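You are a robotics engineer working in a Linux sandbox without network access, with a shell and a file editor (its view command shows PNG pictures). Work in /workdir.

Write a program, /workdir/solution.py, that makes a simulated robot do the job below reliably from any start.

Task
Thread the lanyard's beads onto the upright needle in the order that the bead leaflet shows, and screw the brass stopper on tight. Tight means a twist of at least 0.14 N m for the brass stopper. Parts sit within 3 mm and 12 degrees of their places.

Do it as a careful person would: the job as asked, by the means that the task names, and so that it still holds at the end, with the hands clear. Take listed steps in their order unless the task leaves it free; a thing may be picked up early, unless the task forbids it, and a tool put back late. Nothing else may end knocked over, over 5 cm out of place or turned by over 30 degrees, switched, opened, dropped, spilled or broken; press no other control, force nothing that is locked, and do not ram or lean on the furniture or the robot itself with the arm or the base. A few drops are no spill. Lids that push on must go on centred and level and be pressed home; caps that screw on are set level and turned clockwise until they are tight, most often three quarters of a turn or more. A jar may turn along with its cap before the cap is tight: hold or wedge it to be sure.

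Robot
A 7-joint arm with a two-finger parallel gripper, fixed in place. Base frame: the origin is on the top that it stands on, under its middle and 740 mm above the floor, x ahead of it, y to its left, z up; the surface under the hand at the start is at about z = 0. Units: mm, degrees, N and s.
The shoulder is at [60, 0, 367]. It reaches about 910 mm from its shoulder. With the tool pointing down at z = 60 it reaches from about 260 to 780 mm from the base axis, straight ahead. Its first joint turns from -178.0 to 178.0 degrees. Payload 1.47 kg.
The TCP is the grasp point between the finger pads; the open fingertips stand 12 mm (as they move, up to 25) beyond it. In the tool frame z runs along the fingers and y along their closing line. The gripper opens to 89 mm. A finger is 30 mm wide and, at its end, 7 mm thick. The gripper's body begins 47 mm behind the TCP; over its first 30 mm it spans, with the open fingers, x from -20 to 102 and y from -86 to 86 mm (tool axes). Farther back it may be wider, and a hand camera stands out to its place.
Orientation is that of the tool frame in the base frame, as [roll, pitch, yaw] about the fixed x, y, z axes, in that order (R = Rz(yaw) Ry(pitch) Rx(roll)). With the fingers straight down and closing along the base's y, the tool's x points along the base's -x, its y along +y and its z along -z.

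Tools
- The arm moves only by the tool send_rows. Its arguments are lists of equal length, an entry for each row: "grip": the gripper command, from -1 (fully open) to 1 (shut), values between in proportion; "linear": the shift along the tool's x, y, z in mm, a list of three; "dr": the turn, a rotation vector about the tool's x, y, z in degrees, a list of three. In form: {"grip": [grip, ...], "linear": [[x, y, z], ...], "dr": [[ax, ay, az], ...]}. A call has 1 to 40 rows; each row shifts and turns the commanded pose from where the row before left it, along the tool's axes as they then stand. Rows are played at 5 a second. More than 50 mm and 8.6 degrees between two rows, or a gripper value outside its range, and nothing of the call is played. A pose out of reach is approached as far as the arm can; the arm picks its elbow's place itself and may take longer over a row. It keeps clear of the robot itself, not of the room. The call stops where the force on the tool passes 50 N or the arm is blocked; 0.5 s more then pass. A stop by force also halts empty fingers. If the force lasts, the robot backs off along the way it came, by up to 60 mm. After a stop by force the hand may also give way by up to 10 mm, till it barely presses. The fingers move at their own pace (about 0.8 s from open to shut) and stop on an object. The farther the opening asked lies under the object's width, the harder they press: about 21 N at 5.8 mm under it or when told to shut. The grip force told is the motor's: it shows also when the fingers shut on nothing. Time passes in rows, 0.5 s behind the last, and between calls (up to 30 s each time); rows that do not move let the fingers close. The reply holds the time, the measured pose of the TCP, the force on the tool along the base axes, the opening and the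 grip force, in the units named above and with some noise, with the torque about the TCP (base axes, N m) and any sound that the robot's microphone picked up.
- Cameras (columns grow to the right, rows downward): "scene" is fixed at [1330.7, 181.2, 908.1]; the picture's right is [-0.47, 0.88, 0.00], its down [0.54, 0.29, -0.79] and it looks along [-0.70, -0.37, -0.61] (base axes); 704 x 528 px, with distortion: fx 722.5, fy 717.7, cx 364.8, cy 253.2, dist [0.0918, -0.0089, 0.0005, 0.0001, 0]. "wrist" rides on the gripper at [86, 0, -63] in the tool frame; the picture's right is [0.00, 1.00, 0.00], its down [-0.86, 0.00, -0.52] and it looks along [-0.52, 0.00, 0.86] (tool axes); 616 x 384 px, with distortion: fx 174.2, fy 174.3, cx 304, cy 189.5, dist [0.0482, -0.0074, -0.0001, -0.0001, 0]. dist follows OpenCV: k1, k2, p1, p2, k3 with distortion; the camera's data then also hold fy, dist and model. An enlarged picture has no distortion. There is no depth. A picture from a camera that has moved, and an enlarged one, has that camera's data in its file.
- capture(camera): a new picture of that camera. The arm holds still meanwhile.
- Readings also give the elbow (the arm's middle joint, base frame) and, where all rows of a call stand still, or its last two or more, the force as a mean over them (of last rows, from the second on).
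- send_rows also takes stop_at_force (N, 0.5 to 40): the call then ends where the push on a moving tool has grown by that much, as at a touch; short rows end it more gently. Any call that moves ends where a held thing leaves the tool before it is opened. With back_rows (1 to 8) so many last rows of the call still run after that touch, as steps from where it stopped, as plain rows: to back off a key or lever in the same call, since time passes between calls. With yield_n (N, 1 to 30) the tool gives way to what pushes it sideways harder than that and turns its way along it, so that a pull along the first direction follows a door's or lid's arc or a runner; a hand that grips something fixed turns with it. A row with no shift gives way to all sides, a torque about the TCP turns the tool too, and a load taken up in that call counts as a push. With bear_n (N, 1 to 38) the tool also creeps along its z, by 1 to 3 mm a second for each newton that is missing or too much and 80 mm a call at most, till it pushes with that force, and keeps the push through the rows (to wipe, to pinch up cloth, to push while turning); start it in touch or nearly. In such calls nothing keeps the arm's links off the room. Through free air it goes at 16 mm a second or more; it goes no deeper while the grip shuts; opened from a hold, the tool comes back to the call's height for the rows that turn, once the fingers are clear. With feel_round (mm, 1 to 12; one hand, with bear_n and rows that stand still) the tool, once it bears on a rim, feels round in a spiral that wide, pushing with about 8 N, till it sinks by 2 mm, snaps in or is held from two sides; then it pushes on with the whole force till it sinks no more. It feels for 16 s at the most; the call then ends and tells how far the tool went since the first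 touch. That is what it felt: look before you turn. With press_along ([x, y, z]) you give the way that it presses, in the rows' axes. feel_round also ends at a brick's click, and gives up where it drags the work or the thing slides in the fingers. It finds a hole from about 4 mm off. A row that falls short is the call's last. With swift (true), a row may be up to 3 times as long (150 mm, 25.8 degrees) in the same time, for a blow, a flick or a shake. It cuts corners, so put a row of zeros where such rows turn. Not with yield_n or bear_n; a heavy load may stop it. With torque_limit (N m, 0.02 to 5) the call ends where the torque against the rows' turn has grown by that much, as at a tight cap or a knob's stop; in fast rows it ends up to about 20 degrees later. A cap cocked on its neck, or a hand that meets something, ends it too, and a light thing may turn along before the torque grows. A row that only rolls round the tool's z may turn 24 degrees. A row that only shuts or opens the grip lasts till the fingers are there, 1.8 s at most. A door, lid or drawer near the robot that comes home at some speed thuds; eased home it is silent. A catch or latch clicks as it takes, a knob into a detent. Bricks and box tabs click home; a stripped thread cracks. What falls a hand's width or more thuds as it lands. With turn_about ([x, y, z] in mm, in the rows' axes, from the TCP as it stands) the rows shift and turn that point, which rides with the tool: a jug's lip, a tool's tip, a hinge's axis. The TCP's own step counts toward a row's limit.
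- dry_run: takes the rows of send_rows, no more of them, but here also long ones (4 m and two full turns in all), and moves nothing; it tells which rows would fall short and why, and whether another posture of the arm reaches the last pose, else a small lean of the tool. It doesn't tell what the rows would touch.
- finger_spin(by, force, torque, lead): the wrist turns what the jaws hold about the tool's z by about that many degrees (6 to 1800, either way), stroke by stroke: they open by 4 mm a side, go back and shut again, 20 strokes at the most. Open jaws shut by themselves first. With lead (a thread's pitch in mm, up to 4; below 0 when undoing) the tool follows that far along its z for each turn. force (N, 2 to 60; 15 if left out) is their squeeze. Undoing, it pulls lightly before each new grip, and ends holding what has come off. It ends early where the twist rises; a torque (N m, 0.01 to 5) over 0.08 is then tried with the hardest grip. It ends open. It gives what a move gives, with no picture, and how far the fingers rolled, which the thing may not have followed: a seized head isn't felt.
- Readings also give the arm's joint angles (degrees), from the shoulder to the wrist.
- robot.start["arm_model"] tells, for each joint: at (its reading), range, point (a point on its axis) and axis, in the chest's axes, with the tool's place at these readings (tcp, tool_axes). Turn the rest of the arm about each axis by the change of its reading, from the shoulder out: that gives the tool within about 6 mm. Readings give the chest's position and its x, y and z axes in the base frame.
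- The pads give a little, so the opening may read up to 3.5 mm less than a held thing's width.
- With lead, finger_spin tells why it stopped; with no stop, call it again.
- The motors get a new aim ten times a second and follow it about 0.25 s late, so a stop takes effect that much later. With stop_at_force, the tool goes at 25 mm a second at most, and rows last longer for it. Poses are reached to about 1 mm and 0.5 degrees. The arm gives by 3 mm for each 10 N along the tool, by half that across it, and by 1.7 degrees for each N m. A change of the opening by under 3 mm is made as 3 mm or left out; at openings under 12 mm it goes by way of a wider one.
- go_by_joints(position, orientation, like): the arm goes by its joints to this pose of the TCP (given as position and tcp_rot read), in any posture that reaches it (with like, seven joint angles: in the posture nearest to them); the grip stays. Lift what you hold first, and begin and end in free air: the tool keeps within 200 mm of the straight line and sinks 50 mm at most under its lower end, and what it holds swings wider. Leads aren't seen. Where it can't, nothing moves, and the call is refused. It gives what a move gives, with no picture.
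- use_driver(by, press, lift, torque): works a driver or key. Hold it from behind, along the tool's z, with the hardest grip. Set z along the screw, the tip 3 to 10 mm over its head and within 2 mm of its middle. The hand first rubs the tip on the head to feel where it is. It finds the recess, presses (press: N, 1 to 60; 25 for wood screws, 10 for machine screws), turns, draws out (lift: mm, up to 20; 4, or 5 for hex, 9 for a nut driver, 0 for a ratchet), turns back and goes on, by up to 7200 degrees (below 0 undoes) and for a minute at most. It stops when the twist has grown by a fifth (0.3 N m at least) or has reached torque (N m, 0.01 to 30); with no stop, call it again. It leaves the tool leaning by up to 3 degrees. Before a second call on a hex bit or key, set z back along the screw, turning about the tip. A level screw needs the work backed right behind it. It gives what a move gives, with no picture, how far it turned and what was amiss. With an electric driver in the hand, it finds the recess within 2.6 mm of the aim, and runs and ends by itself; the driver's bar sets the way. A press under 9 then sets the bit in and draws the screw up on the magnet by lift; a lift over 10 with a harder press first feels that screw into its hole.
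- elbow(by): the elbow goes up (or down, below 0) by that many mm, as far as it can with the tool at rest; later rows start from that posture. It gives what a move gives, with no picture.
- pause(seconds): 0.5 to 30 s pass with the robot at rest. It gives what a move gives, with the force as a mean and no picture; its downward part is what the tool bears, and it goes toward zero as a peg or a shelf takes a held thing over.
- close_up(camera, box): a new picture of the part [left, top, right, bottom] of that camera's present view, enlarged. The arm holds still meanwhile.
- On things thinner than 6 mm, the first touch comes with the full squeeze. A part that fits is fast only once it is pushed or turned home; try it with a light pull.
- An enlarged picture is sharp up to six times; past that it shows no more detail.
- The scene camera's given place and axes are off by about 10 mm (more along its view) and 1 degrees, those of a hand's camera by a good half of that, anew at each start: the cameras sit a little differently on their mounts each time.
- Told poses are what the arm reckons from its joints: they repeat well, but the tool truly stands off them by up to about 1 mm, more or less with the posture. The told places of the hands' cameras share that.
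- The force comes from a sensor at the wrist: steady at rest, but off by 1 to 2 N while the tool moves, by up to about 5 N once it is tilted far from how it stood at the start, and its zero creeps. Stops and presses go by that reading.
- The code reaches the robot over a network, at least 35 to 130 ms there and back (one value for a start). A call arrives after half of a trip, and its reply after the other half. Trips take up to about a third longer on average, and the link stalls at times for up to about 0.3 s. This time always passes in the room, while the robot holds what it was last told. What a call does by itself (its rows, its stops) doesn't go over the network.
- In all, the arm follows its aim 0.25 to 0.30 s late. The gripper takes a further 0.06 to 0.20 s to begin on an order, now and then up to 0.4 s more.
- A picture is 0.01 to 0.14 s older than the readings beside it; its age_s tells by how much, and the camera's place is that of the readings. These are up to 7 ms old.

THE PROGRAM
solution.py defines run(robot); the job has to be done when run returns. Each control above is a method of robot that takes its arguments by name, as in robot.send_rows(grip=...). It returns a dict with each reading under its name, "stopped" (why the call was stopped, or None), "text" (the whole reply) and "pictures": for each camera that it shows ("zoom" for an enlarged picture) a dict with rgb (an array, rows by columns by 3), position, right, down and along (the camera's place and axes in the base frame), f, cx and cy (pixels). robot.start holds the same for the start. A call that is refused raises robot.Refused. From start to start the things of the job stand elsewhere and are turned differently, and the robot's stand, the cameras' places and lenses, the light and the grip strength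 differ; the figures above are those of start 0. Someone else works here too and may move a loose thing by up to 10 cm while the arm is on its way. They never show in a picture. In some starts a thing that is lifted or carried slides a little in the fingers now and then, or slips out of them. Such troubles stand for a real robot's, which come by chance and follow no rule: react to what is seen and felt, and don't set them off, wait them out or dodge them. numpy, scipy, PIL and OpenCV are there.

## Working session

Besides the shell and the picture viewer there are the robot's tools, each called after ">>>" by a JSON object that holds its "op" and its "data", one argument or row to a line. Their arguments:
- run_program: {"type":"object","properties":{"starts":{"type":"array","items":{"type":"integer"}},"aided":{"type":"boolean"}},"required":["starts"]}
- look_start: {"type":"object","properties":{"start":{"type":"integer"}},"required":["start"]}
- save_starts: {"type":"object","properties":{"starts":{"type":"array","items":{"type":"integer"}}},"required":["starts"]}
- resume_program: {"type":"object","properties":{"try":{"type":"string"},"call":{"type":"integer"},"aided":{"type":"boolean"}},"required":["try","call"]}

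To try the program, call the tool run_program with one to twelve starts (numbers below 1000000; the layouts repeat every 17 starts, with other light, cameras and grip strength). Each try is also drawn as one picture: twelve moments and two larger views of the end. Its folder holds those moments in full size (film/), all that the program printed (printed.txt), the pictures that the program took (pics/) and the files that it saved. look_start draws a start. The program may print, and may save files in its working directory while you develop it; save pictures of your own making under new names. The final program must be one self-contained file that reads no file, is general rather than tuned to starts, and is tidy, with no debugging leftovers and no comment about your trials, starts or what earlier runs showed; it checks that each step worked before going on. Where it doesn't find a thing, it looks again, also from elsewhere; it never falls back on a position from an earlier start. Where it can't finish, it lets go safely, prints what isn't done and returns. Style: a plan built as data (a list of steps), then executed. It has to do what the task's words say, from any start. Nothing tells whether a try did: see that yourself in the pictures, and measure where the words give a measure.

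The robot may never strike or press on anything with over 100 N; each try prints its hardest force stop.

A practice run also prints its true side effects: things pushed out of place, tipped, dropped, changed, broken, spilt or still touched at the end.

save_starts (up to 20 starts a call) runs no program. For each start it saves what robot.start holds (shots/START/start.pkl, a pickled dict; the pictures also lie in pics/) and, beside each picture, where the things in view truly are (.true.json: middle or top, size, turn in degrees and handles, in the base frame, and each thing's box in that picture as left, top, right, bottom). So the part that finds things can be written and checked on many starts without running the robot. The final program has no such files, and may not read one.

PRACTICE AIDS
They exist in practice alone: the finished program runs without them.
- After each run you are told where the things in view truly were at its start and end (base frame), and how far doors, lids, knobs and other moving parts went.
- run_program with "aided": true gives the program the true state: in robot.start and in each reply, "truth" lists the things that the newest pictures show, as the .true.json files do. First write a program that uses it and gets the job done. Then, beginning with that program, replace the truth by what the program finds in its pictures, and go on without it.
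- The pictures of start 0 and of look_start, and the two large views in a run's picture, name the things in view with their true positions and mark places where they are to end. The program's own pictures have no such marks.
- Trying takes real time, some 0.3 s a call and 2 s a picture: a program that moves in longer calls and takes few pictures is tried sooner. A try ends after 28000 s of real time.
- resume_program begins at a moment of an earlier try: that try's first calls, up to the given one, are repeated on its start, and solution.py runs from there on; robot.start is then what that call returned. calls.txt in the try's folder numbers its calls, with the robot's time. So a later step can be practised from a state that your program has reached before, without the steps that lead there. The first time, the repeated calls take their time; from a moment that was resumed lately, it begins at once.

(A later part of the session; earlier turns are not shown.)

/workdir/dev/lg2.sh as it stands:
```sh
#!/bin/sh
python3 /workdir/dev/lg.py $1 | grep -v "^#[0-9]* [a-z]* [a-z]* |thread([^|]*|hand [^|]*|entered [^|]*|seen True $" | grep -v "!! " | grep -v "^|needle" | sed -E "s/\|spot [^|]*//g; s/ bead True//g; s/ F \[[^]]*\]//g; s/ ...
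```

```bash
cd /workdir; cat src/g_job.py | sed -n 1,330p
```

```text
# ---------------------------------------------------------------- the job

SURVEY_STATIONS = ((-70.0, 120.0, 90.0), (60.0, 100.0, 0.0), (60.0, -100.0, 0.0), (-70.0, -120.0, -90.0))
NEEDLE_STATIONS = ((((-100, 0), (100, 0), (0, 70), (0, -70)), 0), (((-50, -60), (50, 60)), 20), (((-130, 0), (130, 0)), -20))
ENTRY_OFFSETS = ((0.0, 0.0), (-1.5, 0.0), (0.0, 1.5), (0.0, -1.5), (1.3, 0.0), (-1.5, 1.8), (-1.5, -1.8))
HOVER, HELD_DEPTH, OUTWARD_GIVE = 45.0, 19.0, 0.7
TOUCH_FORCE, PUSH_FORCE = 3.0, 4.5
ATTEMPTS, RELAYS = 14, 6


@dataclass
class Search:
    """Where a part is to be looked for first, and the grasps that have been tried on it."""
    near: np.ndarray
    tried: list


class Job:
    def __init__(self, robot):
        self.robot, self.arm = robot, Arm(robot)
        self.camera = HandCamera(self.arm)
        self.wood = self.bench = self.hold = self.needle_yaw = None
        self.landmarks, self.wanted, self.table_heights = [], [], []

    # ------------------------------------------------------------ moving about

    def travel(self, goal, rest=0):
        """Goes to a pose over the lowest way that is clear.

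        The arm first takes its plain posture high above if it is twisted, or if the wrist is going to be low.
        """
        arm, without = self.arm, self.hold and self.hold.part
        obstacles = self.bench.obstacles(without)
        if arm.twisted or goal.lean > 25 and goal.position[2] < LOW_HEIGHT:
            arm.move(arm.pose.raised_to(SURVEY_HEIGHT), step=25.0)
            arm.unfold_to(radial_pose(within_reach(goal.position, SURVEY_HEIGHT)))
        for height in (LOW_HEIGHT, TRAVEL_HEIGHT, SURVEY_HEIGHT):
            start, end = (pose.raised_to(max(pose.position[2], height)) for pose in (arm.pose, goal))
            crossing = arm.way_to(end, start, step=15.0)
            known = height == SURVEY_HEIGHT or all(self.bench.behind_leaflet_foot(pose.position) < 20 for pose in crossing)
            if known and all(self.bench.clearance(pose, arm.opening, obstacles) > 10 for pose in crossing):
                break
        arm.pass_through([start, end, goal], 25.0 if self.hold else 40.0, rest)
        if arm.twisted and np.linalg.norm(arm.position - goal.position) > 8:
            raise Mishap("the arm fell short of its goal")

    def view_from(self, points, rate, places):
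        """Goes to the best rated pose over those places from which the points can be seen."""
        obstacles, now = self.bench.obstacles(), self.arm.pose
        poses = [radial_pose(place, spin, lean) for place in places for spin in range(-135, 136, 15)
                 for lean in (0, 15, 30) if lean * abs(spin) < 1400]
        poses = [pose for pose in poses if self.camera.sees(pose, points).all()]
        for pose in sorted(poses, key=lambda pose: rate(self.camera.placed(pose).origin) + pose.lean / 60
                           + apart(pose.position, now.position) / 800 + abs(pose.spin - now.spin) / 300):
            if self.bench.behind_leaflet_foot(pose.position) < -30 and self.bench.clearance(pose, FULL_OPENING, obstacles) > 15:
                self.travel(pose, rest=1)
                return
        raise Mishap("there is no place to look from")

    def look_at(self, point, earlier=()):
        """A close-up of something on the table, from another side than the earlier views."""
        def rate(eye):
            toward = unit(eye - point)
            nearest = max([toward @ unit(view.origin - point) for view in earlier], default=0.0)
            return abs(np.degrees(np.arccos(toward[2])) - 32) / 20 + 6 * max(0, nearest - 0.68) + 3 * self.bench.hides(eye, point)

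        self.view_from(point[None], rate, point * [1, 1, 0] + lattice([-270, -270, TRAVEL_HEIGHT], [270, 270, TRAVEL_HEIGHT], 60.0))
        return self.camera.around(point, 30.0)

    def look_down(self, place, spin):
        """Two pictures that together show the table around a place."""
        pose = radial_pose(within_reach(place, SURVEY_HEIGHT), spin)
        if self.bench:
            self.travel(pose, rest=1)
        else:
            self.arm.move(pose, rest=1)
        return [self.camera.part(np.array([column, 0.29]) * self.camera.size, 2.0) for column in (0.31, 0.68)]

    def stations_around(self, place, spread=1.0):
        outward = bearing(place - SHOULDER)
        return [(place + spread * (out * heading(outward) + left * heading(outward + 90)), spin)
                for out, left, spin in SURVEY_STATIONS]

    # ------------------------------------------------------------ getting to know the table

    def first_sight_of_block(self):
        """Where the needle's block roughly is."""
        pictures, facing = self.robot.start["pictures"], bearing(self.arm.position - SHOULDER)
        for swing in (0, 45, -45, 90, -90, None):
            for view in (View(pictures["scene"]), View(pictures["wrist"])):
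                found = find_block(view, table_colour([view]))
                if found:
                    yield found[0]
            if swing is not None:
                self.arm.unfold_to(radial_pose(at_height(SHOULDER + 330 * heading(facing + swing), SURVEY_HEIGHT + 50)))
                pictures = {name: self.robot.capture(camera=name)["pictures"][name] for name in ("scene", "wrist")}

    def survey(self):
        for guess in self.first_sight_of_block():
            self.arm.unfold_to(radial_pose(within_reach(guess, SURVEY_HEIGHT + 40)))
            views = [view for station in self.stations_around(guess) for view in self.look_down(*station)]
            self.wood = table_colour(views)
            sightings = [sighting for view in views for sighting in sight_parts(view, self.wood)]
            self.landmarks = [(group, 8.0, 2.0, 0.6) for group in grouped(sightings, 28.0) if len(group) > 1]
            if len(self.landmarks) < 4:
                continue
            calibrate(self.camera.mount, self.landmarks)
            blocks = [block for block in (find_block(view, self.wood) for view in views) if block]
            if len(blocks) < 2:
                continue
            middle, yaws = np.median([block[0] for block in blocks], axis=0), np.array([block[1] for block in blocks])
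            board = find_board(views, self.wood, middle)
            if board:
                self.bench = Bench(middle, yaws[0] + np.median(wrap(yaws - yaws[0], 180)), board, views, self.wood)
                self.note(sightings)
                return
        raise Failure("the needle and the leaflet were not found")

    def note(self, sightings):
        """Adds the things sighted to the loose parts, unless they are known or are no parts."""
        bench = self.bench
        for group in sorted(grouped(sightings, 14.0), key=lambda group: (group[0].family == "black", -len(group))):
            place, family = middle_of(group), group[0].family
            drawn = -5 < bench.behind_leaflet_foot(place) and all(bench.hides(one.view.origin, place) for one in group)
            metal = family == "black" and not bench.over_block(place, BLOCK_HALF) and bench.over_block(place, TABS_HALF, 4.0)
            threaded = any(np.linalg.norm(np.cross(one.view.rays(one.pixel)[0], at_height(bench.needle, z) - one.view.origin)) < 9
                           for one in group for z in np.arange(BLOCK_TOP, bench.stack_top, 5.0))
            if not (drawn or metal or threaded or any(apart(part.place, place) < 14 for part in bench.parts)):
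                bench.parts.append(Part(family, place))

    def measure_needle(self):
        """Finds the needle's tip from several sides, which also settles the camera's mount.

        The last look has the tip where a held part will be, so that the camera errs alike on both.
        """
        bench, views = self.bench, []
        tip = at_height(bench.needle, NEEDLE_TOP - NEEDLE_RADIUS)

        def cluttered(pose):
            eye = self.camera.placed(pose).origin
            behind = [eye + (point - eye) * eye[2] / (eye[2] - point[2])
                      for point in (tip, pose.raised_to(TRAVEL_HEIGHT).position - HELD_DEPTH * UP)]
            return round(sum(1 - bench.bare_share(place, 40) + sum(apart(part.place, place) < 40 for part in bench.parts)
                             for place in behind), 1)

        def look(spin, aside, z):
            poses = [radial_pose(at_height(tip, z), spin + change) for change in (0, 15, -15, 30, -30)]
            self.travel(min((pose.shifted(aside * pose.rotation[:, 1]) for pose in poses), key=cluttered), rest=2)
            views.append(self.camera.around(tip, 14.0))

        def sight(within):
            return [Sighting("tip", find_needle_tip(view, tip, within), view) for view in views]

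        for stations, last_spin in NEEDLE_STATIONS:
            for spin, aside in stations:
                look(spin, aside, TRAVEL_HEIGHT)
            tip = calibrate(self.camera.mount, self.landmarks + [(sight(9.0), tip[2], 0.5, 0.15)])[-1]
            look(last_spin, 0, tip[2] + HELD_DEPTH)
            seen = sight(2.0)
            tip = calibrate(self.camera.mount, self.landmarks + [(seen, NEEDLE_TOP - NEEDLE_RADIUS, 0.5, 0.15)])[-1]
            places = np.array([one.view.on_plane(one.pixel, tip[2])[0] for one in seen])
            agree = np.linalg.norm(places - tip, axis=1) < 0.6
            if agree[-1] and agree.sum() >= 4:
                bench.needle, self.needle_yaw = at_height(places[-1], 0.0), self.arm.pose.yaw
                return
            tip = at_height(bench.needle, NEEDLE_TOP - NEEDLE_RADIUS)
        raise Failure("the needle's tip was not found")

    def read_badges(self, slant):
        """What the beads on the leaflet look like, in their order; None for those that cannot be read."""
        board = self.bench.board
        badges = np.array([badge_points(board, panel) for panel in BEAD_PANELS])
        normal = unit(np.cross(board.points(0, 1) - board.points(0, 0), board.points(1, 0) - board.points(0, 0)))

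        def rate(eye):
            return -4000 * ((eye - badges) @ normal / ((eye - badges) ** 2).sum(1)).min()

        places = lattice([-240, slant - 40, SURVEY_HEIGHT], [-60, slant + 40, SURVEY_HEIGHT], 40.0)
        self.view_from(board.points(*lattice([60, 10], [410, 130], 400.0).T), rate, board.foot + places @ turn(UP, board.back).T)
        likenesses = {}
        for columns in ((0, 1, 2), (3, 4)):
            panels = [panel for panel in BEAD_PANELS if panel % PANELS_IN_A_ROW in columns]
            corners = [badge_points(board, panel, *lattice([-22, -22], [22, 22], 44.0).T) for panel in panels]
            view = self.camera.around(np.concatenate(corners), 0.0)
            likenesses.update({panel: read_badge(view, board, panel) for panel in panels})
        return [likenesses[panel] for panel in BEAD_PANELS]

    def size_up(self, part):
        """The clearest likeness of a part, from several sides if it is in doubt; None if nothing is there."""
        def rate(eye):
            return max(0, np.degrees(np.arccos(unit(eye - part.place)[2])) - 30) / 8 + 3 * self.bench.hides(eye, part.place)

        pose = self.arm.pose
        if not self.camera.sees(pose, part.place, 25.0) or rate(self.camera.placed(pose).origin) > 0.9:
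            self.view_from(part.place + lattice([-40, -40, 0], [40, 40, 0], 80.0), rate,
                           part.place * [1, 1, 0] + lattice([-240, -240, 300], [240, 240, 300], 80.0))
        views, findings = [], []
        while len(views) < 3 and all(likeness.certainty < 0 for likeness, _ in findings):
            views.append(self.look_at(part.place, views) if views else self.camera.around(part.place, 25.0))
            outline = outline_near(views[-1], part.family, part.place, 15.0, self.wood)
            if outline is None:
                break
            findings.append(likeness_of(outline, part.family, self.wood))
        return max(findings, key=lambda finding: finding[0].certainty, default=None)

    def take_stock(self):
        """Reads the leaflet and finds a part for each of its pictures."""
        bench, sized = self.bench, {}
        for slant, spread in ((0, 0.0), (50, 1.4), (-50, 0.6), (0, 1.8)):
            if spread:
                for station in self.stations_around(bench.needle, spread):
                    self.glance(*station)
            drawn = self.read_badges(slant) + [Likeness("yellow", {STOPPER: 0.1})]
            waiting = list(bench.parts)
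            while waiting:
                part = min(waiting, key=lambda part: apart(part.place, self.camera.placed(self.arm.pose).origin))
                waiting.remove(part)
                sized[part] = self.size_up(part)
            bench.parts = [part for part in bench.parts if sized[part]]
            pairs = all(drawn) and pair_up(drawn, [sized[part][0] for part in bench.parts])
            if pairs:
                for index, item in pairs:
                    part = bench.parts[index]
                    part.item, part.fit = item, sized[part][1][item.shape]
                    part.place = part.fit.centre
                self.wanted = [item for _, item in pairs]
                return
        raise Failure("the parts on the table could not be matched with the leaflet")

    def glance(self, place, spin=0.0):
        """Looks down on a place, keeping in front of the leaflet, and notes the parts around it."""
        too_far = max(0.0, self.bench.behind_leaflet_foot(place) + 40)
        views = self.look_down(place - too_far * heading(self.bench.board.back), spin)
        self.note([sighting for view in views for sighting in sight_parts(view, self.wood)])

    # ------------------------------------------------------------ finding a part

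    def examine(self, part):
        """Looks at a part from several sides to learn its pose. Forgets it if it is not there."""
        bench, views, seen, fit = self.bench, [], [], None
        items = [item for item in self.wanted if item.family == part.family]
        shapes = {item.shape for item in items}
        while len(views) < 4 and (len(seen) < 2 or len(seen) < 3 and fit.tilt > 0):
            views.append(self.look_at(part.place, views))
            outline = outline_near(views[-1], part.family, part.place, 22.0, self.wood)
            if outline is None and not seen:
                break
            if outline:
                seen.append(outline)
                part.place = outline.view.on_plane(outline.middle, part.place[2])[0]
            if len(seen) > 1:
                guess = crossing_point(seen)
                fit = min((fit_any_way(shape, seen, guess, resting_on(bench.ground_at(guess))) for shape in shapes),
                          key=lambda fit: fit.score)
        if fit is None or fit.misfit > 0.45:
            bench.forget(part)
            return
        colours = [colour_within(outline, part.family, self.wood) for outline in seen]
        part.item = max((item for item in items if item.shape is fit.shape), key=lambda item: colours.count(item.colour))
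        part.fit, part.place = fit, fit.centre

    def searches(self, near):
        """Takes one look after another, ever farther from a place, and notes the parts that each shows."""
        needle = self.bench.needle
        stations = [(near, 0.0), *self.stations_around(needle), None, *self.stations_around(needle, 2.2), None]
        for station in stations:
            if station:
                self.glance(*station)
            else:
                self.note(self.sight_from_afar())
            yield

    def sight_from_afar(self):
        """What the fixed camera shows, shifted so that the block is where it belongs."""
        view = View(self.robot.capture(camera="scene")["pictures"]["scene"])
        wood = table_colour([view])
        block = find_block(view, wood)
        if block and apart(block[0], self.bench.needle) < 40:
            view.told_origin += at_height(self.bench.needle - block[0], 0.0)
        return sight_parts(view, wood)

    def locate(self, item, near):
        """A part that is the item, with its pose. Before a second search, its likes are put in doubt."""
        def candidates():
            parts = [part for part in self.bench.parts
                     if part.item == item or part.item is None and part.family == item.family]
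            return sorted(parts, key=lambda part: (part.item is None, apart(part.place, near)))

        for _ in range(2):
            for _ in chain([None], self.searches(near)):
                while candidates():
                    part = candidates()[0]
                    if part.fit:
                        return part
                    self.examine(part)
            for part in self.bench.parts:
                if part.family == item.family:
                    part.item = part.fit = None
        raise Failure(f"the {item} was not found")

    # ------------------------------------------------------------ handling a part

    def touch_down(self, pose, slack):
        """Sinks straight to a pose until something is touched. Returns how far above the pose that was."""
        arm = self.arm
        if not arm.move(pose.shifted(slack * UP), step=5.0, stop_at_force=TOUCH_FORCE + 1):
            arm.move(pose.shifted(-6 * UP), step=1.2, stop_at_force=TOUCH_FORCE)
        return arm.position[2] - pose.position[2]

    def confirm(self, part):
        """A part's pose after a last look from close by."""
        old, part.fit = part.fit, None
        view, ground = self.camera.around(old.centre, 24.0), resting_on(self.bench.ground_at(old.centre))
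        frames = old.frame @ frames_from(range(-8, 9, 2), [0], [0])
        patch = outline_near(view, part.family, old.centre, 20.0, self.wood)
        for outline, tolerance in ((patch, 0.3), (outline_about(view, old.shape, old.frame, old.centre), 0.25)):
            fit = outline and best_fit(old.shape, [outline], frames, old.centre, ground)
            if fit and fit.misfit < tolerance and apart(fit.centre, old.centre) < 5:
                part.place = fit.centre
                return fit
        if patch is None:
            self.bench.forget(part)
            raise Mishap("it is no longer there")
        raise Mishap("it is not where it was")

    def pick(self, part, grasp):
        """Takes a part, and returns how it lay."""
        arm, old = self.arm, part.fit
```

```bash
cd /workdir; cat src/g_job.py | sed -n 331,620p
```

```text
        arm.set_opening(grasp.opening, wait=False)
        self.travel(grasp.pose_at(old).shifted(HOVER * UP), rest=1)
        fit = self.confirm(part)
        if fit.shape.has_flats and fit.tilt == 0:
            grasp = replace(grasp, yaw=grasp.yaw + wrap(bearing(fit.frame[:, 0]) - bearing(old.frame[:, 0])))
        pose = grasp.pose_at(fit)
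        closing = (FINGER_TIP - finger_tip(grasp.opening)) * np.cos(np.radians(grasp.lean))
        arm.move(pose.shifted((HOVER - 10) * UP))
        table = self.touch_down(pose.shifted(-(FINGER_LIFT + closing) * UP), 4.0)
        if table > 3.5:
            raise Mishap("a finger came down on something")
        self.table_heights.append(table)
        arm.move(pose.shifted(table * UP), rest=1)
        arm.close()
        width = fit.shape.reach(fit.frame, pose.rotation[:, 1]) * 2
        if not min(width, fit.shape.width) - 3.5 < arm.opening < width + 2:
            arm.set_opening(grasp.opening)
            raise Mishap("the fingers did not close on it")
        centre = (fit.centre + (table - np.median(self.table_heights)) * UP - arm.position) @ arm.rotation
        self.hold = Hold(part, fit.shape, centre * [1, 0, 1], arm.rotation.T @ fit.frame)
        arm.holding = True
        return fit

    def let_go(self):
        self.arm.holding = False
        self.arm.set_opening(max(self.arm.opening, self.hold.shape.width) + 13)
        self.hold = None

    def put_down(self, lean, spin):
        """Sets the held part on a free spot, or on another one if the table is not felt there."""
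        arm, hold, spoilt = self.arm, self.hold, []
        for _ in range(3):
            pose = choose_spot(self.bench, hold, lean, spin, arm.position, spoilt)
            if pose is None:
                raise Failure("there is no free spot on the table")
            self.travel(pose.shifted(25 * UP))
            if -4.5 < self.touch_down(pose.shifted(np.median(self.table_heights) * UP), 5.0) < 8:
                break
            spoilt.append(hold.centre_at(pose))
        arm.nudge(0.5 * UP)
        hold.part.place, hold.part.fit = at_height(hold.centre_at(arm.pose), 8.0), None
        self.let_go()
        if lean > 45:
            self.travel(replace(pose, lean=20.0).raised_to(TRAVEL_HEIGHT))

    def relay(self, grasp, fit):
        """Sets the held part down where, and so that, it can be taken better."""
        if grasp.purpose == "erect":
            self.put_down(min(grasp.lean + fit.tilt, STEEPEST_LEAN), 0.0)
        else:
            lying = wrap(grasp.yaw - bearing(fit.axis)) if 0 < fit.tilt < 150 and grasp.lean == 0 else 0.0
            self.put_down(grasp.lean, float(np.clip(lying, -120, 120)))

    def measure_hold(self, pose):
        """The way from the TCP to the held part's middle, seen against another background if need be."""
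        arm, hold = self.arm, self.hold
        for aside in (0.0, 80.0):
            self.travel(pose.shifted(aside * pose.rotation[:, 1]), rest=1)
            expected, frame = hold.centre_at(arm.pose), arm.rotation @ hold.frame
            outline = outline_about(self.camera.around(expected, 20.0), hold.shape, frame, expected, 0.66 * arm.opening)
            fit = outline and fit_in_hand(hold.shape, outline, expected, frame, arm.rotation[:, 1])
            if fit and fit.misfit < 0.25 and fit.tilt == 0 and np.linalg.norm(fit.centre - expected) < 2.0:
                return fit.centre - arm.position
        raise Mishap("it has shifted in the fingers")

    def bring_over_needle(self):
        """Carries the held part over the needle, with any flats in line with the block.

        Returns the pose in which the part's underside is centred on the tip.
        """
        hold, bench, yaw = self.hold, self.bench, self.needle_yaw
        if hold.shape.has_flats:
            flat = bearing(Pose(bench.needle, yaw).rotation @ hold.frame[:, 0])
            yaw += wrap(bench.block_yaw - flat, 60.0)
        above = Pose(at_height(bench.needle, TRAVEL_HEIGHT), yaw)
        to_part = self.measure_hold(above)
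        if apart(self.arm.position, above.position) > 5:
            self.travel(above)
        return above.raised_to(NEEDLE_TOP + hold.shape.half_height).shifted(-to_part)

    def sink_to(self, z, step):
        """Goes down to a height in gentle pushes, for as long as each push gains some way."""
        arm = self.arm
        for _ in range(6):
            before = arm.position[2]
            if before < z + 1 or not arm.nudge((z - before) * UP, step, stop_at_force=PUSH_FORCE) \
                    or arm.position[2] > before - 0.5:
                break

    def enter(self, depth):
        """Lowers the held part so deep onto the needle, aiming a little aside each time that it does not go on.

        Returns the TCP's height at which the part's underside is level with the tip.
        """
        arm = self.arm
        for offset in ENTRY_OFFSETS:
            level = self.bring_over_needle()
            aim = level.rotation[:, :2] @ offset - OUTWARD_GIVE * heading(bearing(level.position - SHOULDER))
            arm.move(level.shifted(aim + 3 * UP), step=12.0, rest=1)
            self.sink_to(level.position[2] - depth, 1.5)
            if arm.position[2] < level.position[2] - depth + 2:
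                return level.position[2]
        raise Mishap("it did not go onto the needle")

    def on_needle(self, item):
        """Whether the item is seen as the top of the stack."""
        bench = self.bench
        centre = at_height(bench.needle, bench.stack_top + item.shape.half_height)
        aside = max(0.0, 0.7 * (TRAVEL_HEIGHT + 63 - centre[2]) - 86)
        poses = [Pose(at_height(bench.needle, TRAVEL_HEIGHT), self.needle_yaw + change)
                 for change in (0, 70, -70, 110, -110)]
        poses = [pose.shifted(aside * pose.rotation[:, 0]) for pose in poses]
        for pose in sorted(poses, key=lambda pose: pose.wrist_points() is None)[:3]:
            self.travel(pose, rest=1)
            if seen_on_needle(self.camera.around(centre, 24.0), item, centre, self.wood):
                return True
        return False

    def slide_on(self):
        """Leads the held bead down the needle, as far as the stack and the palm allow, and lets it go."""
        level = self.enter(9.0)
        self.sink_to(max(level - (NEEDLE_TOP - self.bench.stack_top) + 4, NEEDLE_TOP - 34), 5.0)
        self.let_go()

    def start_thread(self):
        """Sets the held stopper on the needle and gives it its first turn."""
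        self.enter(5.5)
        self.arm.nudge(-5 * UP, step=1.0, stop_at_force=TOUCH_FORCE)
        self.hold, self.arm.holding = None, False
        self.arm.spin(360)

    def fetch(self, item, search):
        """Gets the item into the fingers, upright and ready for the needle, by way of the table if need be."""
        for _ in range(RELAYS):
            part = self.locate(item, search.near)
            grasp = choose_grasp(self.bench, part, search.tried)
            if grasp is None:
                raise Failure(f"there is no room to take the {item}")
            search.tried.append(grasp)
            fit = self.pick(part, grasp)
            if grasp.purpose == "thread":
                return part
            self.relay(grasp, fit)
            search.near, search.tried = part.place, []
        raise Mishap("it does not come to stand upright")

    def mount(self, item, put_on):
        """Gets the item onto the needle, starting over whenever something goes wrong on the way."""
        bench = self.bench
        search, upset, left_on_needle = Search(bench.needle, []), False, False
        for _ in range(ATTEMPTS):
            try:
                if upset:
                    self.recover()
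                    upset = False
                if not left_on_needle:
                    part = self.fetch(item, search)
                    put_on()
                    bench.forget(part)
                    left_on_needle = True
                if self.on_needle(item):
                    bench.stack_top += 2 * item.shape.half_height
                    self.wanted.remove(item)
                    return
                left_on_needle = False
                raise Mishap("it is not on the needle")
            except Mishap as mishap:
                print(f"  {item}: {mishap}")
                search.near, upset = self.arm.position, True
                left_on_needle |= isinstance(mishap, Dropped) and apart(search.near, bench.needle) < 8
        raise Failure(f"the {item} could not be put on")

    def stopper_gap(self):
        """How far the stopper stands above the top bead, or None where it cannot be made out."""
        seat = at_height(self.bench.needle, self.bench.stack_top - STOPPER.half_height)
        for change in (0, 60, -60):
            self.travel(Pose(at_height(seat, TRAVEL_HEIGHT), self.needle_yaw + change), rest=1)
            outline = outline_near(self.camera.around(seat, 24.0), BRASS_STOPPER.family, seat, 12.0, self.wood)
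            fit = outline and fit_upright(STOPPER, [outline], seat, standing_over(seat))
            if fit and fit.misfit < 0.5:
                return fit.centre[2] - seat[2]
        return None

    def tighten(self):
        """Turns the stopper until it takes the torque and sits on the top bead."""
        arm, bench = self.arm, self.bench
        underside = bench.stack_top - 2 * STOPPER.half_height
        for _ in range(6):
            arm.set_opening(STOPPER.width + 14)
            self.travel(Pose(at_height(bench.needle, underside + FINGER_TIP + 5.5), self.needle_yaw), rest=1)
            if not arm.spin(1080):
                continue
            gap = self.stopper_gap()
            if gap is not None and gap < 0.5:
                return
            print("  the stopper turns hard but is not seen to be seated")
        raise Failure("the stopper did not come tight")

    def empty_hand(self):
        """Frees the needle if the fingers have shut on it, and sets down anything else that is in the hand."""
        arm = self.arm
        on_needle = apart(arm.position, self.bench.needle) < 20 and arm.position[2] < NEEDLE_TOP + FINGER_TIP + 2
        if self.hold and on_needle and arm.opening < 10:
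            self.let_go()
        for _ in range(2):
            arm.holding = False
            if self.hold and arm.opening > 1.5:
                try:
                    self.put_down(0.0, 0.0)
                except Mishap as mishap:
                    print(f"  {mishap}")

    def recover(self):
        """Empties the hand after a mishap and looks at the table around where it happened."""
        bench, place = self.bench, self.arm.position
        self.empty_hand()
        if self.hold is None:
            self.glance(place)
            return
        lost = self.hold.part
        bench.forget(lost)
        known = list(bench.parts)
        self.glance(self.arm.position)
        if any(part.family == lost.family and part not in known for part in bench.parts):
            self.hold = None
        else:
            self.put_down(0.0, 0.0)

    def withdraw(self):
        """Leaves the hand open and high above the table."""
        arm = self.arm
        if arm.grip > 0:
            arm.holding = False
            arm.set_opening(40.0)
        arm.move(arm.pose.raised_to(max(arm.position[2], 300.0)))
        arm.set_opening(FULL_OPENING)


# ---------------------------------------------------------------- the plan

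@dataclass(frozen=True)
class Step:
    text: str
    action: object
    arguments: tuple = ()


def preparation(job):
    return [Step("find the needle, the leaflet and the loose parts", job.survey),
            Step("measure the needle's tip", job.measure_needle),
            Step("read the leaflet and match the parts with it", job.take_stock)]


def assembly(job):
    return [*(Step(f"thread the {item}", job.mount, (item, job.slide_on)) for item in job.wanted[:-1]),
            Step("set the brass stopper on the thread", job.mount, (BRASS_STOPPER, job.start_thread)),
            Step("screw the brass stopper tight", job.tighten)]


def carry_out(step):
    """Does a step, and once more if something goes wrong that may not do so again."""
    print(step.text)
    try:
        step.action(*step.arguments)
    except Mishap as mishap:
        print(f"  {mishap}")
        step.action(*step.arguments)


def execute(plan):
    """Carries out the steps in their order. Returns whether all of them were done."""
    for index, step in enumerate(plan):
        try:
            carry_out(step)
        except Exception as error:
            print(f"Stopped: {error}. Not done: " + "; ".join(left.text for left in plan[index:]))
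            return False
    return True


def run(robot):
    job = Job(robot)
    done = execute(preparation(job))
    if not done:
        print("No bead is threaded and the stopper is not on.")
    done = done and execute(assembly(job))
    if job.hold:
        execute([Step("set down what is in the hand", job.empty_hand)])
    if execute([Step("take the hand clear", job.withdraw)]) and done:
        print("The beads are threaded and the stopper is tight.")
```

```bash
cd /workdir/dev; cat t22.py; echo ------; cat ds_size.py; echo -----; cat ed.py; cat lg3.sh; cat spy.py
```

```text
from data import *
from multiprocessing import Pool
D=pickle.load(open('ds_size.pkl','rb'))
ALL=(*BEADS,STOPPER)
def one(d):
    v=View(load(d['file']),d['mount']); o=outline_near(v,d['family'],d['place'],15.,d['wood'])
    if o is None: return None
    g=v.on_plane(o.middle,8.)[0]; res=[]
    fits=[fit_upright(s,[o],g,resting_on(0.)) for s in ALL]; res.append([f.misfit for f in fits])
    for k in range(2):
        new=[]
        for f in fits:
            o2=outline_about(v,f.shape,f.frame,f.centre)
            new.append(fit_upright(f.shape,[o2],f.centre,resting_on(0.)) if o2 else f)
        fits=new; res.append([f.misfit for f in fits])
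    return np.array(res)
if __name__=='__main__':
    R=Pool(2).map(one,D); pickle.dump(R,open('r22.pkl','wb'))
    idx={'disc':0,'round':1,'barrel':2,'hex':3,'brass':4}
    for name,f in (('base',lambda r:r[0]),('ref1',lambda r:r[1]),('ref2',lambda r:r[2]),('min',lambda r:r.min(0)),('mean01',lambda r:r[:2].mean(0))):
        M=[]
        for d,r in zip(D,R):
            if r is None: continue
            m=f(r); i=idx[d['true']['name'].split()[0]]; M.append((np.delete(m,i).min()-m[i],m[i],d['run'][-3:],d['true']['name'][:3]))
        M.sort(); print(name,len(M),'median margin %.2f'%M[len(M)//2][0],'worst true %.2f'%max(m[1] for m in M),[('%.2f %.2f %s %s'%m) for m in M[:8]])
------
from data import *
import re,os
def build():
    out=[]
    for d in sorted(glob.glob('/workdir/runs/01[5679]_*')+glob.glob('/workdir/runs/02[1245-9]_*')):
        r=d.split('/')[-1]; n=int(r.split('start')[1])
        try: S=saved(r); e=[s for s in S if s['tag']=='stock'][0]
        except Exception: continue
        pc=pic_of_call(r); T=[t for t in truth(n%17) if t['name'].endswith('bead') or 'stopper' in t['name']]
        c=None
        for l in open(d+'/log.txt'):
            m=re.match(r'\s+#(\d+) pic',l)
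            if m: c=int(m.group(1))
            m=re.match(r'\s+>> size (\w+) \[\s*(\S+)\s+(\S+)\s*\]',l)
            if m:
                p=np.array([float(m.group(2)),float(m.group(3)),8.]); t=min(T,key=lambda t:apart(t['centre'],p))
                f=glob.glob(d+'/pics/%03d_zoom.png'%pc[c])
                if f and apart(t['centre'],p)<10: out.append(dict(run=r,c=c,file=f[0],mount=e['mount'],wood=e['wood'],family=m.group(1),place=p,true=t))
    pickle.dump(out,open('ds_size.pkl','wb')); print(len(out))
if __name__=='__main__': build()
-----
def sub(f,a,b):
    f='/workdir/src/'+f if '/' not in f else f
    s=open(f).read(); assert s.count(a)==1,(f,a,s.count(a)); open(f,'w').write(s.replace(a,b))
def between(f,a,b,new):
    f='/workdir/src/'+f if '/' not in f else f
    s=open(f).read(); assert s.count(a)==1,(a,s.count(a)); i=s.index(a); j=s.index(b,i+1) if b else len(s); open(f,'w').write(s[:i]+new+s[j:])
#!/bin/sh
/workdir/dev/lg2.sh $1 ${2:-330} | grep -v "File \|\^^^\|finger0.*torque asked\|real .* cpu\|set the brass stopper on the thread |thread([^|]*|hand [^|]*|entered [^|]*$\|held thing left\|Thes are\|^#[0-9]* [a-z]* [a-z]* |shift([^|]*|ex [^|]*|thread([^|]* OK $\|^#[0-9]* [a-z]* [a-z]* |thread([^|]*$" | sed "s/===== 0.._start/== /"
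"""dev wrapper: logs calls, fits and truth"""
import sys, time, pickle, numpy as np, traceback
import sol
from scipy.spatial.transform import Rotation as Rot
np.set_printoptions(precision=2,suppress=True,linewidth=200)
class Spy:
    def __init__(s,robot): s.r=robot; s.start=robot.start; s.Refused=robot.Refused; s.n=0; s.last=robot.start; s.truth=None
    def __getattr__(s,name):
        f=getattr(s.r,name)
        def call(**kw):
            s.n+=1; r=f(**kw)
            if 'gripper_width' in r: s.last=r
            if r.get('truth') is not None and name in('capture','close_up'): T=r['truth']; s.truth=T['things'] if isinstance(T,dict) else T
            if name not in('close_up','capture'):
                o={k:v for k,v in kw.items() if k not in('grip','linear','dr','position','orientation','like')}
                print('    #%d %.1f %s%s %s'%(s.n,r['time_s'],name[:6],len(kw.get('grip',[])),o or ''),r['position'],r['tcp_rot'],'F',r['ft_force'],'w',r['gripper_width'],np.round(r['joint angles']).astype(int).tolist(),(r['stopped'] or '')[:70],[l for l in r['text'].split('\n') if 'sound' in l or 'rolled' in l] or '')
            else: print('    #%d pic'%s.n)
            return r
        return call
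SAVE=[]; JOB=[]; LEVEL=[]
def nearest(spy,p):
    T=[t for t in spy.truth or [] if t['name'].endswith('bead') or 'stopper' in t['name']]
    if not T: return None
    return min(T,key=lambda t:np.linalg.norm(np.array(t['centre'])-p))
def run(robot,main=None):
    out=sys.stdout; sys.stdout=open('log.txt','w',buffering=1); spy=Spy(robot)
    def show(tag,f):
        if f is None: print('  >>',tag,None); return
        t=nearest(spy,f.centre)
        print('  >>',tag,f.shape.name,f.centre,'tilt %.0f brg %.0f mis %.2f sc %.2f'%(f.tilt,sol.bearing(f.axis),f.misfit,f.score),t and ('TRUE',t['name'][:5],f.centre-t['centre'],t['tilt'],t['yaw']))
    def wrapf(name,after):
        g=getattr(sol,name)
        def w(*a,**k):
            r=g(*a,**k); after(a,r); return r
        setattr(sol,name,w)
    def wrapm(name,after):
        g=getattr(sol.Job,name)
        def w(self,*a,**k):
            try: r=g(self,*a,**k)
            except sol.Failure as e: print('  !!',name,type(e).__name__,e); raise
            after(self,a,r); return r
        setattr(sol.Job,name,w)
    def keep(tag,**k): SAVE.append(dict(tag=tag,n=spy.n,truth=spy.truth,**k))
    wrapf('fit_in_hand',lambda a,r:(show('hand %s'%((r.centre-a[2])@JOB[0].arm.rotation)[:2].round(1),r),keep('hand',shape=a[0].name,guess=a[2],frame=a[3],line=a[4],opening=spy.last['gripper_width'])))
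    wrapf('fit_any_way',lambda a,r:(show('any%d'%len(a[1]),r)))
    wrapf('choose_grasp',lambda a,r:print('  >> grasp',r and (r.purpose,'spin %.0f lean %.0f off %.1f open %.0f'%(r.pose_at(a[1].fit).spin,r.lean,r.offset,r.opening))))
    wrapf('seen_on_needle',lambda a,r:(print('  >> seen',r),keep('stack',item=str(a[1]),centre=a[2])))
    wrapf('calibrate',lambda a,r:print('  >> mount',a[0],r[-1]))
    wrapm('pick',lambda s,a,r:(show('pick',r),print('  >> held',s.hold.centre,'table',np.round(s.table_heights[-1],2))))
    wrapm('size_up',lambda s,a,r:print('  >> size',a[0].family,a[0].place[:2].round(),r and (r[0].colour,sorted((round(m,2),k.name) for k,m in r[0].misfits.items())[:2])))
    g0=sol.carry_out
    def co(step):
        try: g0(step)
        except sol.Failure: raise
        except Exception: traceback.print_exc(file=sys.stdout); raise
    sol.carry_out=co
    g1=sol.Job.confirm
    def cf(self,part):
        old=part.fit; keep('confirm',fit=old,family=part.family); return g1(self,part)
    sol.Job.confirm=cf
    wrapm('enter',lambda s,a,r:print('  >> entered %.1f'%(r-s.arm.position[2]),((s.arm.position-LEVEL[-1].position)@s.arm.rotation)[:2].round(1),'F',(np.array(s.arm.reading['ft_force'])@s.arm.rotation)[:2].round(0)))
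    wrapm('bring_over_needle',lambda s,a,r:LEVEL.append(r))
    wrapm('stopper_gap',lambda s,a,r:print('  >> gap',r))
    wrapm('__init__',lambda s,a,r:JOB.append(s))
    wrapf('choose_spot',lambda a,r:print('  >> spot',r))
    wrapm('measure_needle',lambda s,a,r:print('  >> needle',s.bench.needle,s.needle_yaw,s.bench.block_yaw,s.bench.board))
    wrapm('examine',lambda s,a,r:(print('  >> examined',a[0].family,a[0].place,a[0].item,a[0] in s.bench.parts),keep('examine',place=a[0].place,family=a[0].family)))
    wrapm('take_stock',lambda s,a,r:(print('  >> stock',[(str(p.item),p.place[:2].round().tolist()) for p in s.bench.parts]),keep('stock',mount=s.camera.mount,wood=s.wood)))
    t0=time.time()
    try: (main or sol.run)(spy)
    except Exception: traceback.print_exc(file=sys.stdout)
    print('real %.0f s, cpu %.0f'%(time.time()-t0,time.process_time()))
    if JOB and JOB[0].bench:
        import copy
        b=copy.copy(JOB[0].bench)
        for v,m in b.bare_maps: v.rgb=v.rgb[:1,:1]
        SAVE.append(dict(tag='end',bench=b,mount=JOB[0].camera.mount,wood=JOB[0].wood))
    pickle.dump(SAVE,open('save.pkl','wb'))
```

```bash
cd /workdir; cat src/d_shape.py
```

```text
# ---------------------------------------------------------------- the parts' shapes and poses

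@dataclass(frozen=True)
class Shape:
    """A part about its hole's axis. profile holds (radius, height) pairs; open_ends are the ends with a hole."""
    name: str
    profile: tuple
    sides: int = 32
    open_ends: tuple = (-1, 1)

    @cached_property
    def corners(self):
        angles = (np.arange(self.sides) + 0.5) * 2 * np.pi / self.sides
        return np.array([(radius * np.cos(angle), radius * np.sin(angle), z)
                         for radius, z in self.profile for angle in angles], np.float32)

    @property
    def half_height(self):
        return self.profile[-1][1]

    @property
    def width(self):
        return 2 * float(self.corners[:, 0].max())

    @property
    def shoulder(self):
        """The height at which the widest stretch ends."""
        return max(self.profile, key=lambda point: (round(point[0], 2), point[1]))[1]

    @property
    def has_flats(self):
        return self.sides == 6

    def reach(self, frames, direction):
        """How far the part stands out from its middle in that direction."""
        return ((direction @ frames) @ self.corners.T).max(-1)


def bulging(middle_radius, end_radius, half_height):
    sag = middle_radius - end_radius
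    arc = (half_height ** 2 + sag ** 2) / (2 * sag)
    angles = np.linspace(-1, 1, 9) * np.arcsin(half_height / arc)
    return tuple(zip(middle_radius - arc * (1 - np.cos(angles)), arc * np.sin(angles)))


DISC = Shape("disc", ((10.8, -5.0), (12.0, -3.8), (12.0, 3.8), (10.8, 5.0)))
ROUND = Shape("round", bulging(10.5, 5.4, 9.0))
BARREL = Shape("barrel", bulging(9.0, 7.0, 10.0))
HEX = Shape("hex", ((10.8, -7.5), (11.55, -6.8), (11.55, 6.8), (10.8, 7.5)), sides=6)
STOPPER = Shape("stopper", ((10.1, -8.0), (10.9, -7.2), (10.9, 3.2), (10.1, 4.0), (5.7, 6.6), (3.0, 7.6), (0.0, 8.0)),
                open_ends=(-1,))
BEADS = (DISC, ROUND, BARREL, HEX)

OUTLINE_WEIGHT = 60.0
EDGE_OFFSET, EDGE_DOUBT = -0.15, 0.18


def ring(count):
    angles = np.arange(count) * 2 * np.pi / count
    return np.column_stack([np.cos(angles), np.sin(angles)]).astype(np.float32)


def across(direction):
    """Two unit vectors square to each other and to the direction."""
    first = unit(np.cross(direction, np.eye(3)[np.argmin(abs(direction))]))
    return np.array([first, np.cross(direction, first)])


@dataclass(frozen=True)
class Outline:
    """A part in one picture: its middle, three candidates for each point of its edge, and the log brightness."""
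    view: View
    middle: np.ndarray
    pixels: np.ndarray
    brightness: np.ndarray


def colour_change(view, lines, scale):
    """How fast the colour changes along lines of pixels; a change of shade alone counts less."""
    logs = cv2.remap(np.log(cv2.GaussianBlur(view.rgb, (0, 0), max(0.8, 0.18 * scale)) + 25),
                     lines.astype(np.float32), None, cv2.INTER_CUBIC, borderMode=cv2.BORDER_REPLICATE)
    change = np.gradient(logs, axis=1)
    return np.linalg.norm(change - 0.45 * change.mean(-1, keepdims=True), axis=-1)


def edges_along(view, pixels, normals, scale, inward, outward):
    """The outline made of the three sharpest edges on each normal, within so many mm of the points."""
    steps = np.arange(-inward, outward, 0.08) * scale
    change = colour_change(view, pixels[:, None] + steps[:, None] * normals[:, None], scale)
    sharp = change - 0.8 * gaussian_filter1d(change, 10, axis=1, mode="nearest")
    sharp[(sharp < maximum_filter1d(sharp, 7, axis=1)) | (sharp < 0.2 * sharp.max(1, keepdims=True))] = 0
    sharp[:, [0, -1]] = 0
    order = np.argsort(-sharp, axis=1)[:, :3]
    order = np.where(np.take_along_axis(sharp, order, 1) > 0, order, order[:, :1])
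    edges = (pixels[:, None] + normals[:, None] * steps[order][..., None])[sharp.any(1)]
    return Outline(view, pixels.mean(0), edges, np.log(cv2.GaussianBlur(view.rgb, (0, 0), 0.25 * scale).max(-1) + 6))


def evenly(hull, count=64):
    """Evenly spaced points on a convex polygon, with their outward normals."""
    closed = np.vstack([hull, hull[:1]]).astype(float)
    run = np.concatenate([[0], np.cumsum(np.linalg.norm(np.diff(closed, axis=0), axis=1))])
    points = np.column_stack([np.interp(np.arange(count) * run[-1] / count, run, axis) for axis in closed.T])
    normals = unit(np.roll(points, -1, 0) - np.roll(points, 1, 0))[:, ::-1] * [1, -1]
    return points, normals * np.sign(((points - points.mean(0)) * normals).sum())


def outline_near(view, family, place, within, wood):
    """The outline of the bead-sized patch of that colour family nearest to a place, or None.

    Stretches that border on something other than the table are left out, as long as enough remain.
    """
    scale, pixel = view.scale(place), view.pixels(place)
    masks = colour_masks(view.rgb, wood_in(view.rgb, wood))
    mask = cv2.morphologyEx(masks[family].astype(np.uint8), cv2.MORPH_CLOSE, disc_kernel(0.8 * scale))
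    for contour in outlines(mask, 20):
        cv2.fillPoly(mask, [contour], 1)
    mask = cv2.morphologyEx(mask, cv2.MORPH_OPEN, disc_kernel(1.2 * scale))
    found = [contour for contour in patches(mask, scale, 0.0 if family == "black" else 34.0)
             if cv2.contourArea(contour) > 130 * scale ** 2]
    offsets = [np.linalg.norm(contour.mean(0) - pixel) / scale for contour in found]
    if not found or min(offsets) > within:
        return None
    points, normals = evenly(cv2.convexHull(found[int(np.argmin(offsets))])[:, 0])
    inner, outer = (values_at(image, (points + gap * scale * normals)[None])[0]
                    for image, gap in ((mask, -1.2), (masks["table"], 3.5)))
    clear = (inner > 0.5) & (outer > 0.5)
    clear |= clear.sum() < 26
    outline = edges_along(view, points[clear], normals[clear], scale, 1.5, 2.8)
    return replace(outline, middle=points.mean(0)) if len(outline.pixels) > 20 else None


def outline_about(view, shape, frame, centre, strip=np.inf):
    """The edges near a part's expected outline, within an upright strip so many mm wide; or None."""
    scale, corners = view.scale(centre), view.pixels(centre + shape.corners @ frame.T)
    points, normals = evenly(cv2.convexHull(corners.astype(np.float32))[:, 0], 112)
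    within = abs(points[:, 0] - view.pixels(centre)[0]) < strip * scale / 2
    outline = edges_along(view, points[within], normals[within], scale, 2.6, 2.6)
    return outline if len(outline.pixels) > 24 else None


def find_needle_tip(view, guess, within):
    """The pixel, within so many mm of a guess, that looks most like the middle of the needle's rounded end."""
    scale, middle = view.scale(guess), view.pixels(guess)
    sides = across(unit(guess - view.origin))
    dome = NEEDLE_RADIUS * ring(32) @ sides
    hull = cv2.convexHull(view.pixels(np.vstack([guess + dome, guess + dome - 8 * UP])).astype(np.float32))[:, 0]
    points, normals = evenly(hull, 72)
    shaft = view.pixels(guess - 8 * UP) - middle
    along = (points - middle) @ shaft / (shaft @ shaft)
    weights = np.where(along < 0, 2.0, 1.0) * (along < 1)
    logs = np.log(cv2.GaussianBlur(view.rgb, (0, 0), 0.15 * scale) + 25)
    steps = np.arange(-within * scale, within * scale, 0.5)
    shifts = np.stack(np.meshgrid(steps, steps), -1)

    def edge(point, normal):
        inner, outer = (cv2.remap(logs, (point + side * normal + shifts).astype(np.float32), None, cv2.INTER_LINEAR,
                                  borderMode=cv2.BORDER_REPLICATE) for side in (-0.15 * scale, 0.15 * scale))
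        return np.sqrt(np.linalg.norm(outer - inner, axis=-1))

    score = sum(weight * (edge(point, normal) - 0.7 * edge(point + 0.9 * scale * normal, normal))
                for point, normal, weight in zip(points, normals, weights) if weight) / weights.sum()
    return middle + shifts[np.unravel_index(np.argmax(score), score.shape)]


def hole_contrast(shape, outline, frames, centres):
    """How much darker than its rim the picture is where each pose would show the hole."""
    toward = unit(outline.view.origin - centres)
    facing = np.einsum("hi,hi->h", frames[:, :, 2], toward)
    end = np.sign(facing)
    marks = np.concatenate([1.4 * ring(8), 4.4 * ring(12)])
    points = (centres + (end * shape.half_height)[:, None] * frames[:, :, 2])[:, None] \
        + marks @ frames[:, :, :2].transpose(0, 2, 1)
    shades = np.nan_to_num(outline.view.sample(outline.brightness, points))
    contrast = np.quantile(shades[:, 8:], 0.25, axis=1) - shades[:, :8].mean(1)
    return np.clip(contrast, 0, 0.9) * (abs(facing) > 0.3) * np.isin(end, shape.open_ends)


def fit_centres(shape, seen, frames, guess, held_by):
    """For each frame, the middle that fits the outlines best, and the misfit there in mm.

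    held_by(shape, frames) lists what else is known, as (direction, middle's place along it, doubt).
    """
    frames, normals, count = frames.astype(np.float32), ring(96), len(frames)
    corners, sights = frames @ shape.corners.T, []
    for outline in seen:
        distance = np.linalg.norm(guess - outline.view.origin)
        along = (guess - outline.view.origin) / distance
        sides, rays = across(along), outline.view.rays(outline.pixels)
        flat = (sides @ corners / (1 + along @ corners / distance)[:, None]).astype(np.float32)
        points = (distance * rays @ sides.T / (rays @ along)[:, None]).reshape(-1, 3, 2)
        sights.append((along / distance, sides, points[:, 0], points - points[:, :1], (normals @ flat).max(-1)))
    known = [(np.append(direction, 0.0), place - guess @ direction, doubt)
             for direction, place, doubt in held_by(shape, frames)] + [(np.eye(4)[3], EDGE_OFFSET, EDGE_DOUBT)]
    values = np.zeros((count, 4))
    for tolerance in (4.0, 1.5, 0.6, 0.3, 0.3, 0.3):
        matrix, vector, misfit = np.tile(np.eye(4) * 1e-3, (count, 1, 1)), np.zeros((count, 4)), np.zeros(count)
        shift, offset = values[:, :3], values[:, 3:]
        for growth, sides, points, others, reach in sights:
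            moved = points * (1 + shift @ growth)[:, None, None] - (shift @ sides.T)[:, None]
            beyond = moved.astype(np.float32) @ normals.T - reach[:, None]
            normal = normals[beyond.argmax(-1)]
            gaps = beyond.max(-1, keepdims=True) - offset[..., None] + np.einsum("hpi,pci->hpc", normal, others)
            gap = np.take_along_axis(gaps, abs(gaps).argmin(-1, keepdims=True), -1)[..., 0]
            slope = np.dstack([(normal * points).sum(-1, keepdims=True) * growth - normal @ sides, -np.ones_like(gap)])
            weighted = slope * (OUTLINE_WEIGHT / len(points) / (1 + (gap / tolerance) ** 2))[..., None]
            matrix += weighted.transpose(0, 2, 1) @ slope
            vector -= (weighted * gap[..., None]).sum(1)
            misfit += np.minimum(abs(gap), 1.2).mean(1) / len(sights)
        for direction, place, doubt in known:
            gap = values @ direction - place
            matrix += np.outer(direction, direction) / doubt ** 2
            vector -= gap[:, None] * direction / doubt ** 2
            misfit += 0.01 * (gap / doubt) ** 2
        values += np.linalg.solve(matrix, vector[..., None])[..., 0]
    return guess + values[:, :3], misfit


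@dataclass(frozen=True)
class Fit:
    """A part's pose. The frame's z is along the hole and its x square to a flat."""
    shape: Shape
    centre: np.ndarray
    frame: np.ndarray
    misfit: float
    score: float

    @property
    def axis(self):
        """The end of the hole's axis that has to point up."""
        axis = self.frame[:, 2]
        return -axis if axis[2] < 0 and len(self.shape.open_ends) == 2 else axis

    @property
    def tilt(self):
        return round(float(np.degrees(np.arccos(np.clip(self.axis[2], -1, 1)))))


def best_fit(shape, seen, frames, guess, held_by):
    centres, misfits = fit_centres(shape, seen, frames, guess, held_by)
    scores = misfits - 0.2 * np.mean([hole_contrast(shape, outline, frames, centres) for outline in seen], axis=0)
    best = int(np.argmin(scores))
    return Fit(shape, centres[best], frames[best], float(misfits[best]), float(scores[best]))


def frames_from(bearings, tilts, rolls):
    return Rotation.from_euler("ZYZ", list(product(bearings, tilts, rolls)), degrees=True).as_matrix()


def resting_on(height):
    return lambda shape, frames: [(UP, height + shape.reach(frames, -UP), 0.7)]


def standing_over(place):
    return lambda shape, frames: [(axis, place @ axis, 0.4) for axis in np.eye(3)[:2]]


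def fit_upright(shape, seen, guess, held_by):
    return best_fit(shape, seen, frames_from(np.arange(0, 60, 2) if shape.has_flats else [0], [0], [0]), guess, held_by)


def fit_any_way(shape, seen, guess, held_by):
    """The best pose however the part lies; one that is all but upright is taken to be so."""
    spacing = 15.0 if shape.has_flats else 10.0
    tilts = np.arange(0.0, 91.0 if len(shape.open_ends) == 2 else 181.0, spacing)
    rolls = np.arange(0, 60, 15) if shape.has_flats else [0]
    frames = np.concatenate([frames_from(np.linspace(0, 360, 1 + int(360 * np.sin(np.radians(tilt)) / spacing),
                                                     endpoint=False), [tilt], rolls) for tilt in tilts])
    fit = best_fit(shape, seen, frames, guess, held_by)
    steps = np.array(list(product(range(-2, 3), range(-2, 3), (-2, 0, 2) if shape.has_flats else (0,))))
    for step in (3.5, 1.2):
        frames = fit.frame @ Rotation.from_rotvec(step * steps, degrees=True).as_matrix()
        fit = best_fit(shape, seen, frames, fit.centre, held_by)
    upright = fit_upright(shape, seen, fit.centre, held_by)
    return upright if fit.tilt < 20 or upright.score < fit.score + 0.02 else fit


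def fit_in_hand(shape, outline, guess, frame, line):
    """The pose of a held part, which may have turned about the closing line."""
    def held_by(shape, frames):
        return [(line, guess @ line, 0.8), (UP, guess[2], 0.2)]

    frames = np.array([turn(line, angle) @ frame for angle in np.arange(-90, 90, 3)])
    fit, upright = (best_fit(shape, [outline], some, guess, held_by) for some in (frames, frames[30:31]))
    if fit.tilt < 14 or upright.score < fit.score + 0.04:
        return replace(upright, frame=np.eye(3))
    return fit


def crossing_point(seen):
    """The point nearest to the rays through the middles of some outlines."""
    rays = [outline.view.rays(outline.middle)[0] for outline in seen]
    off_ray = [np.eye(3) - np.outer(ray, ray) for ray in rays]
    return np.linalg.lstsq(sum(off_ray), sum(m @ outline.view.origin for m, outline in zip(off_ray, seen)), rcond=None)[0]
```

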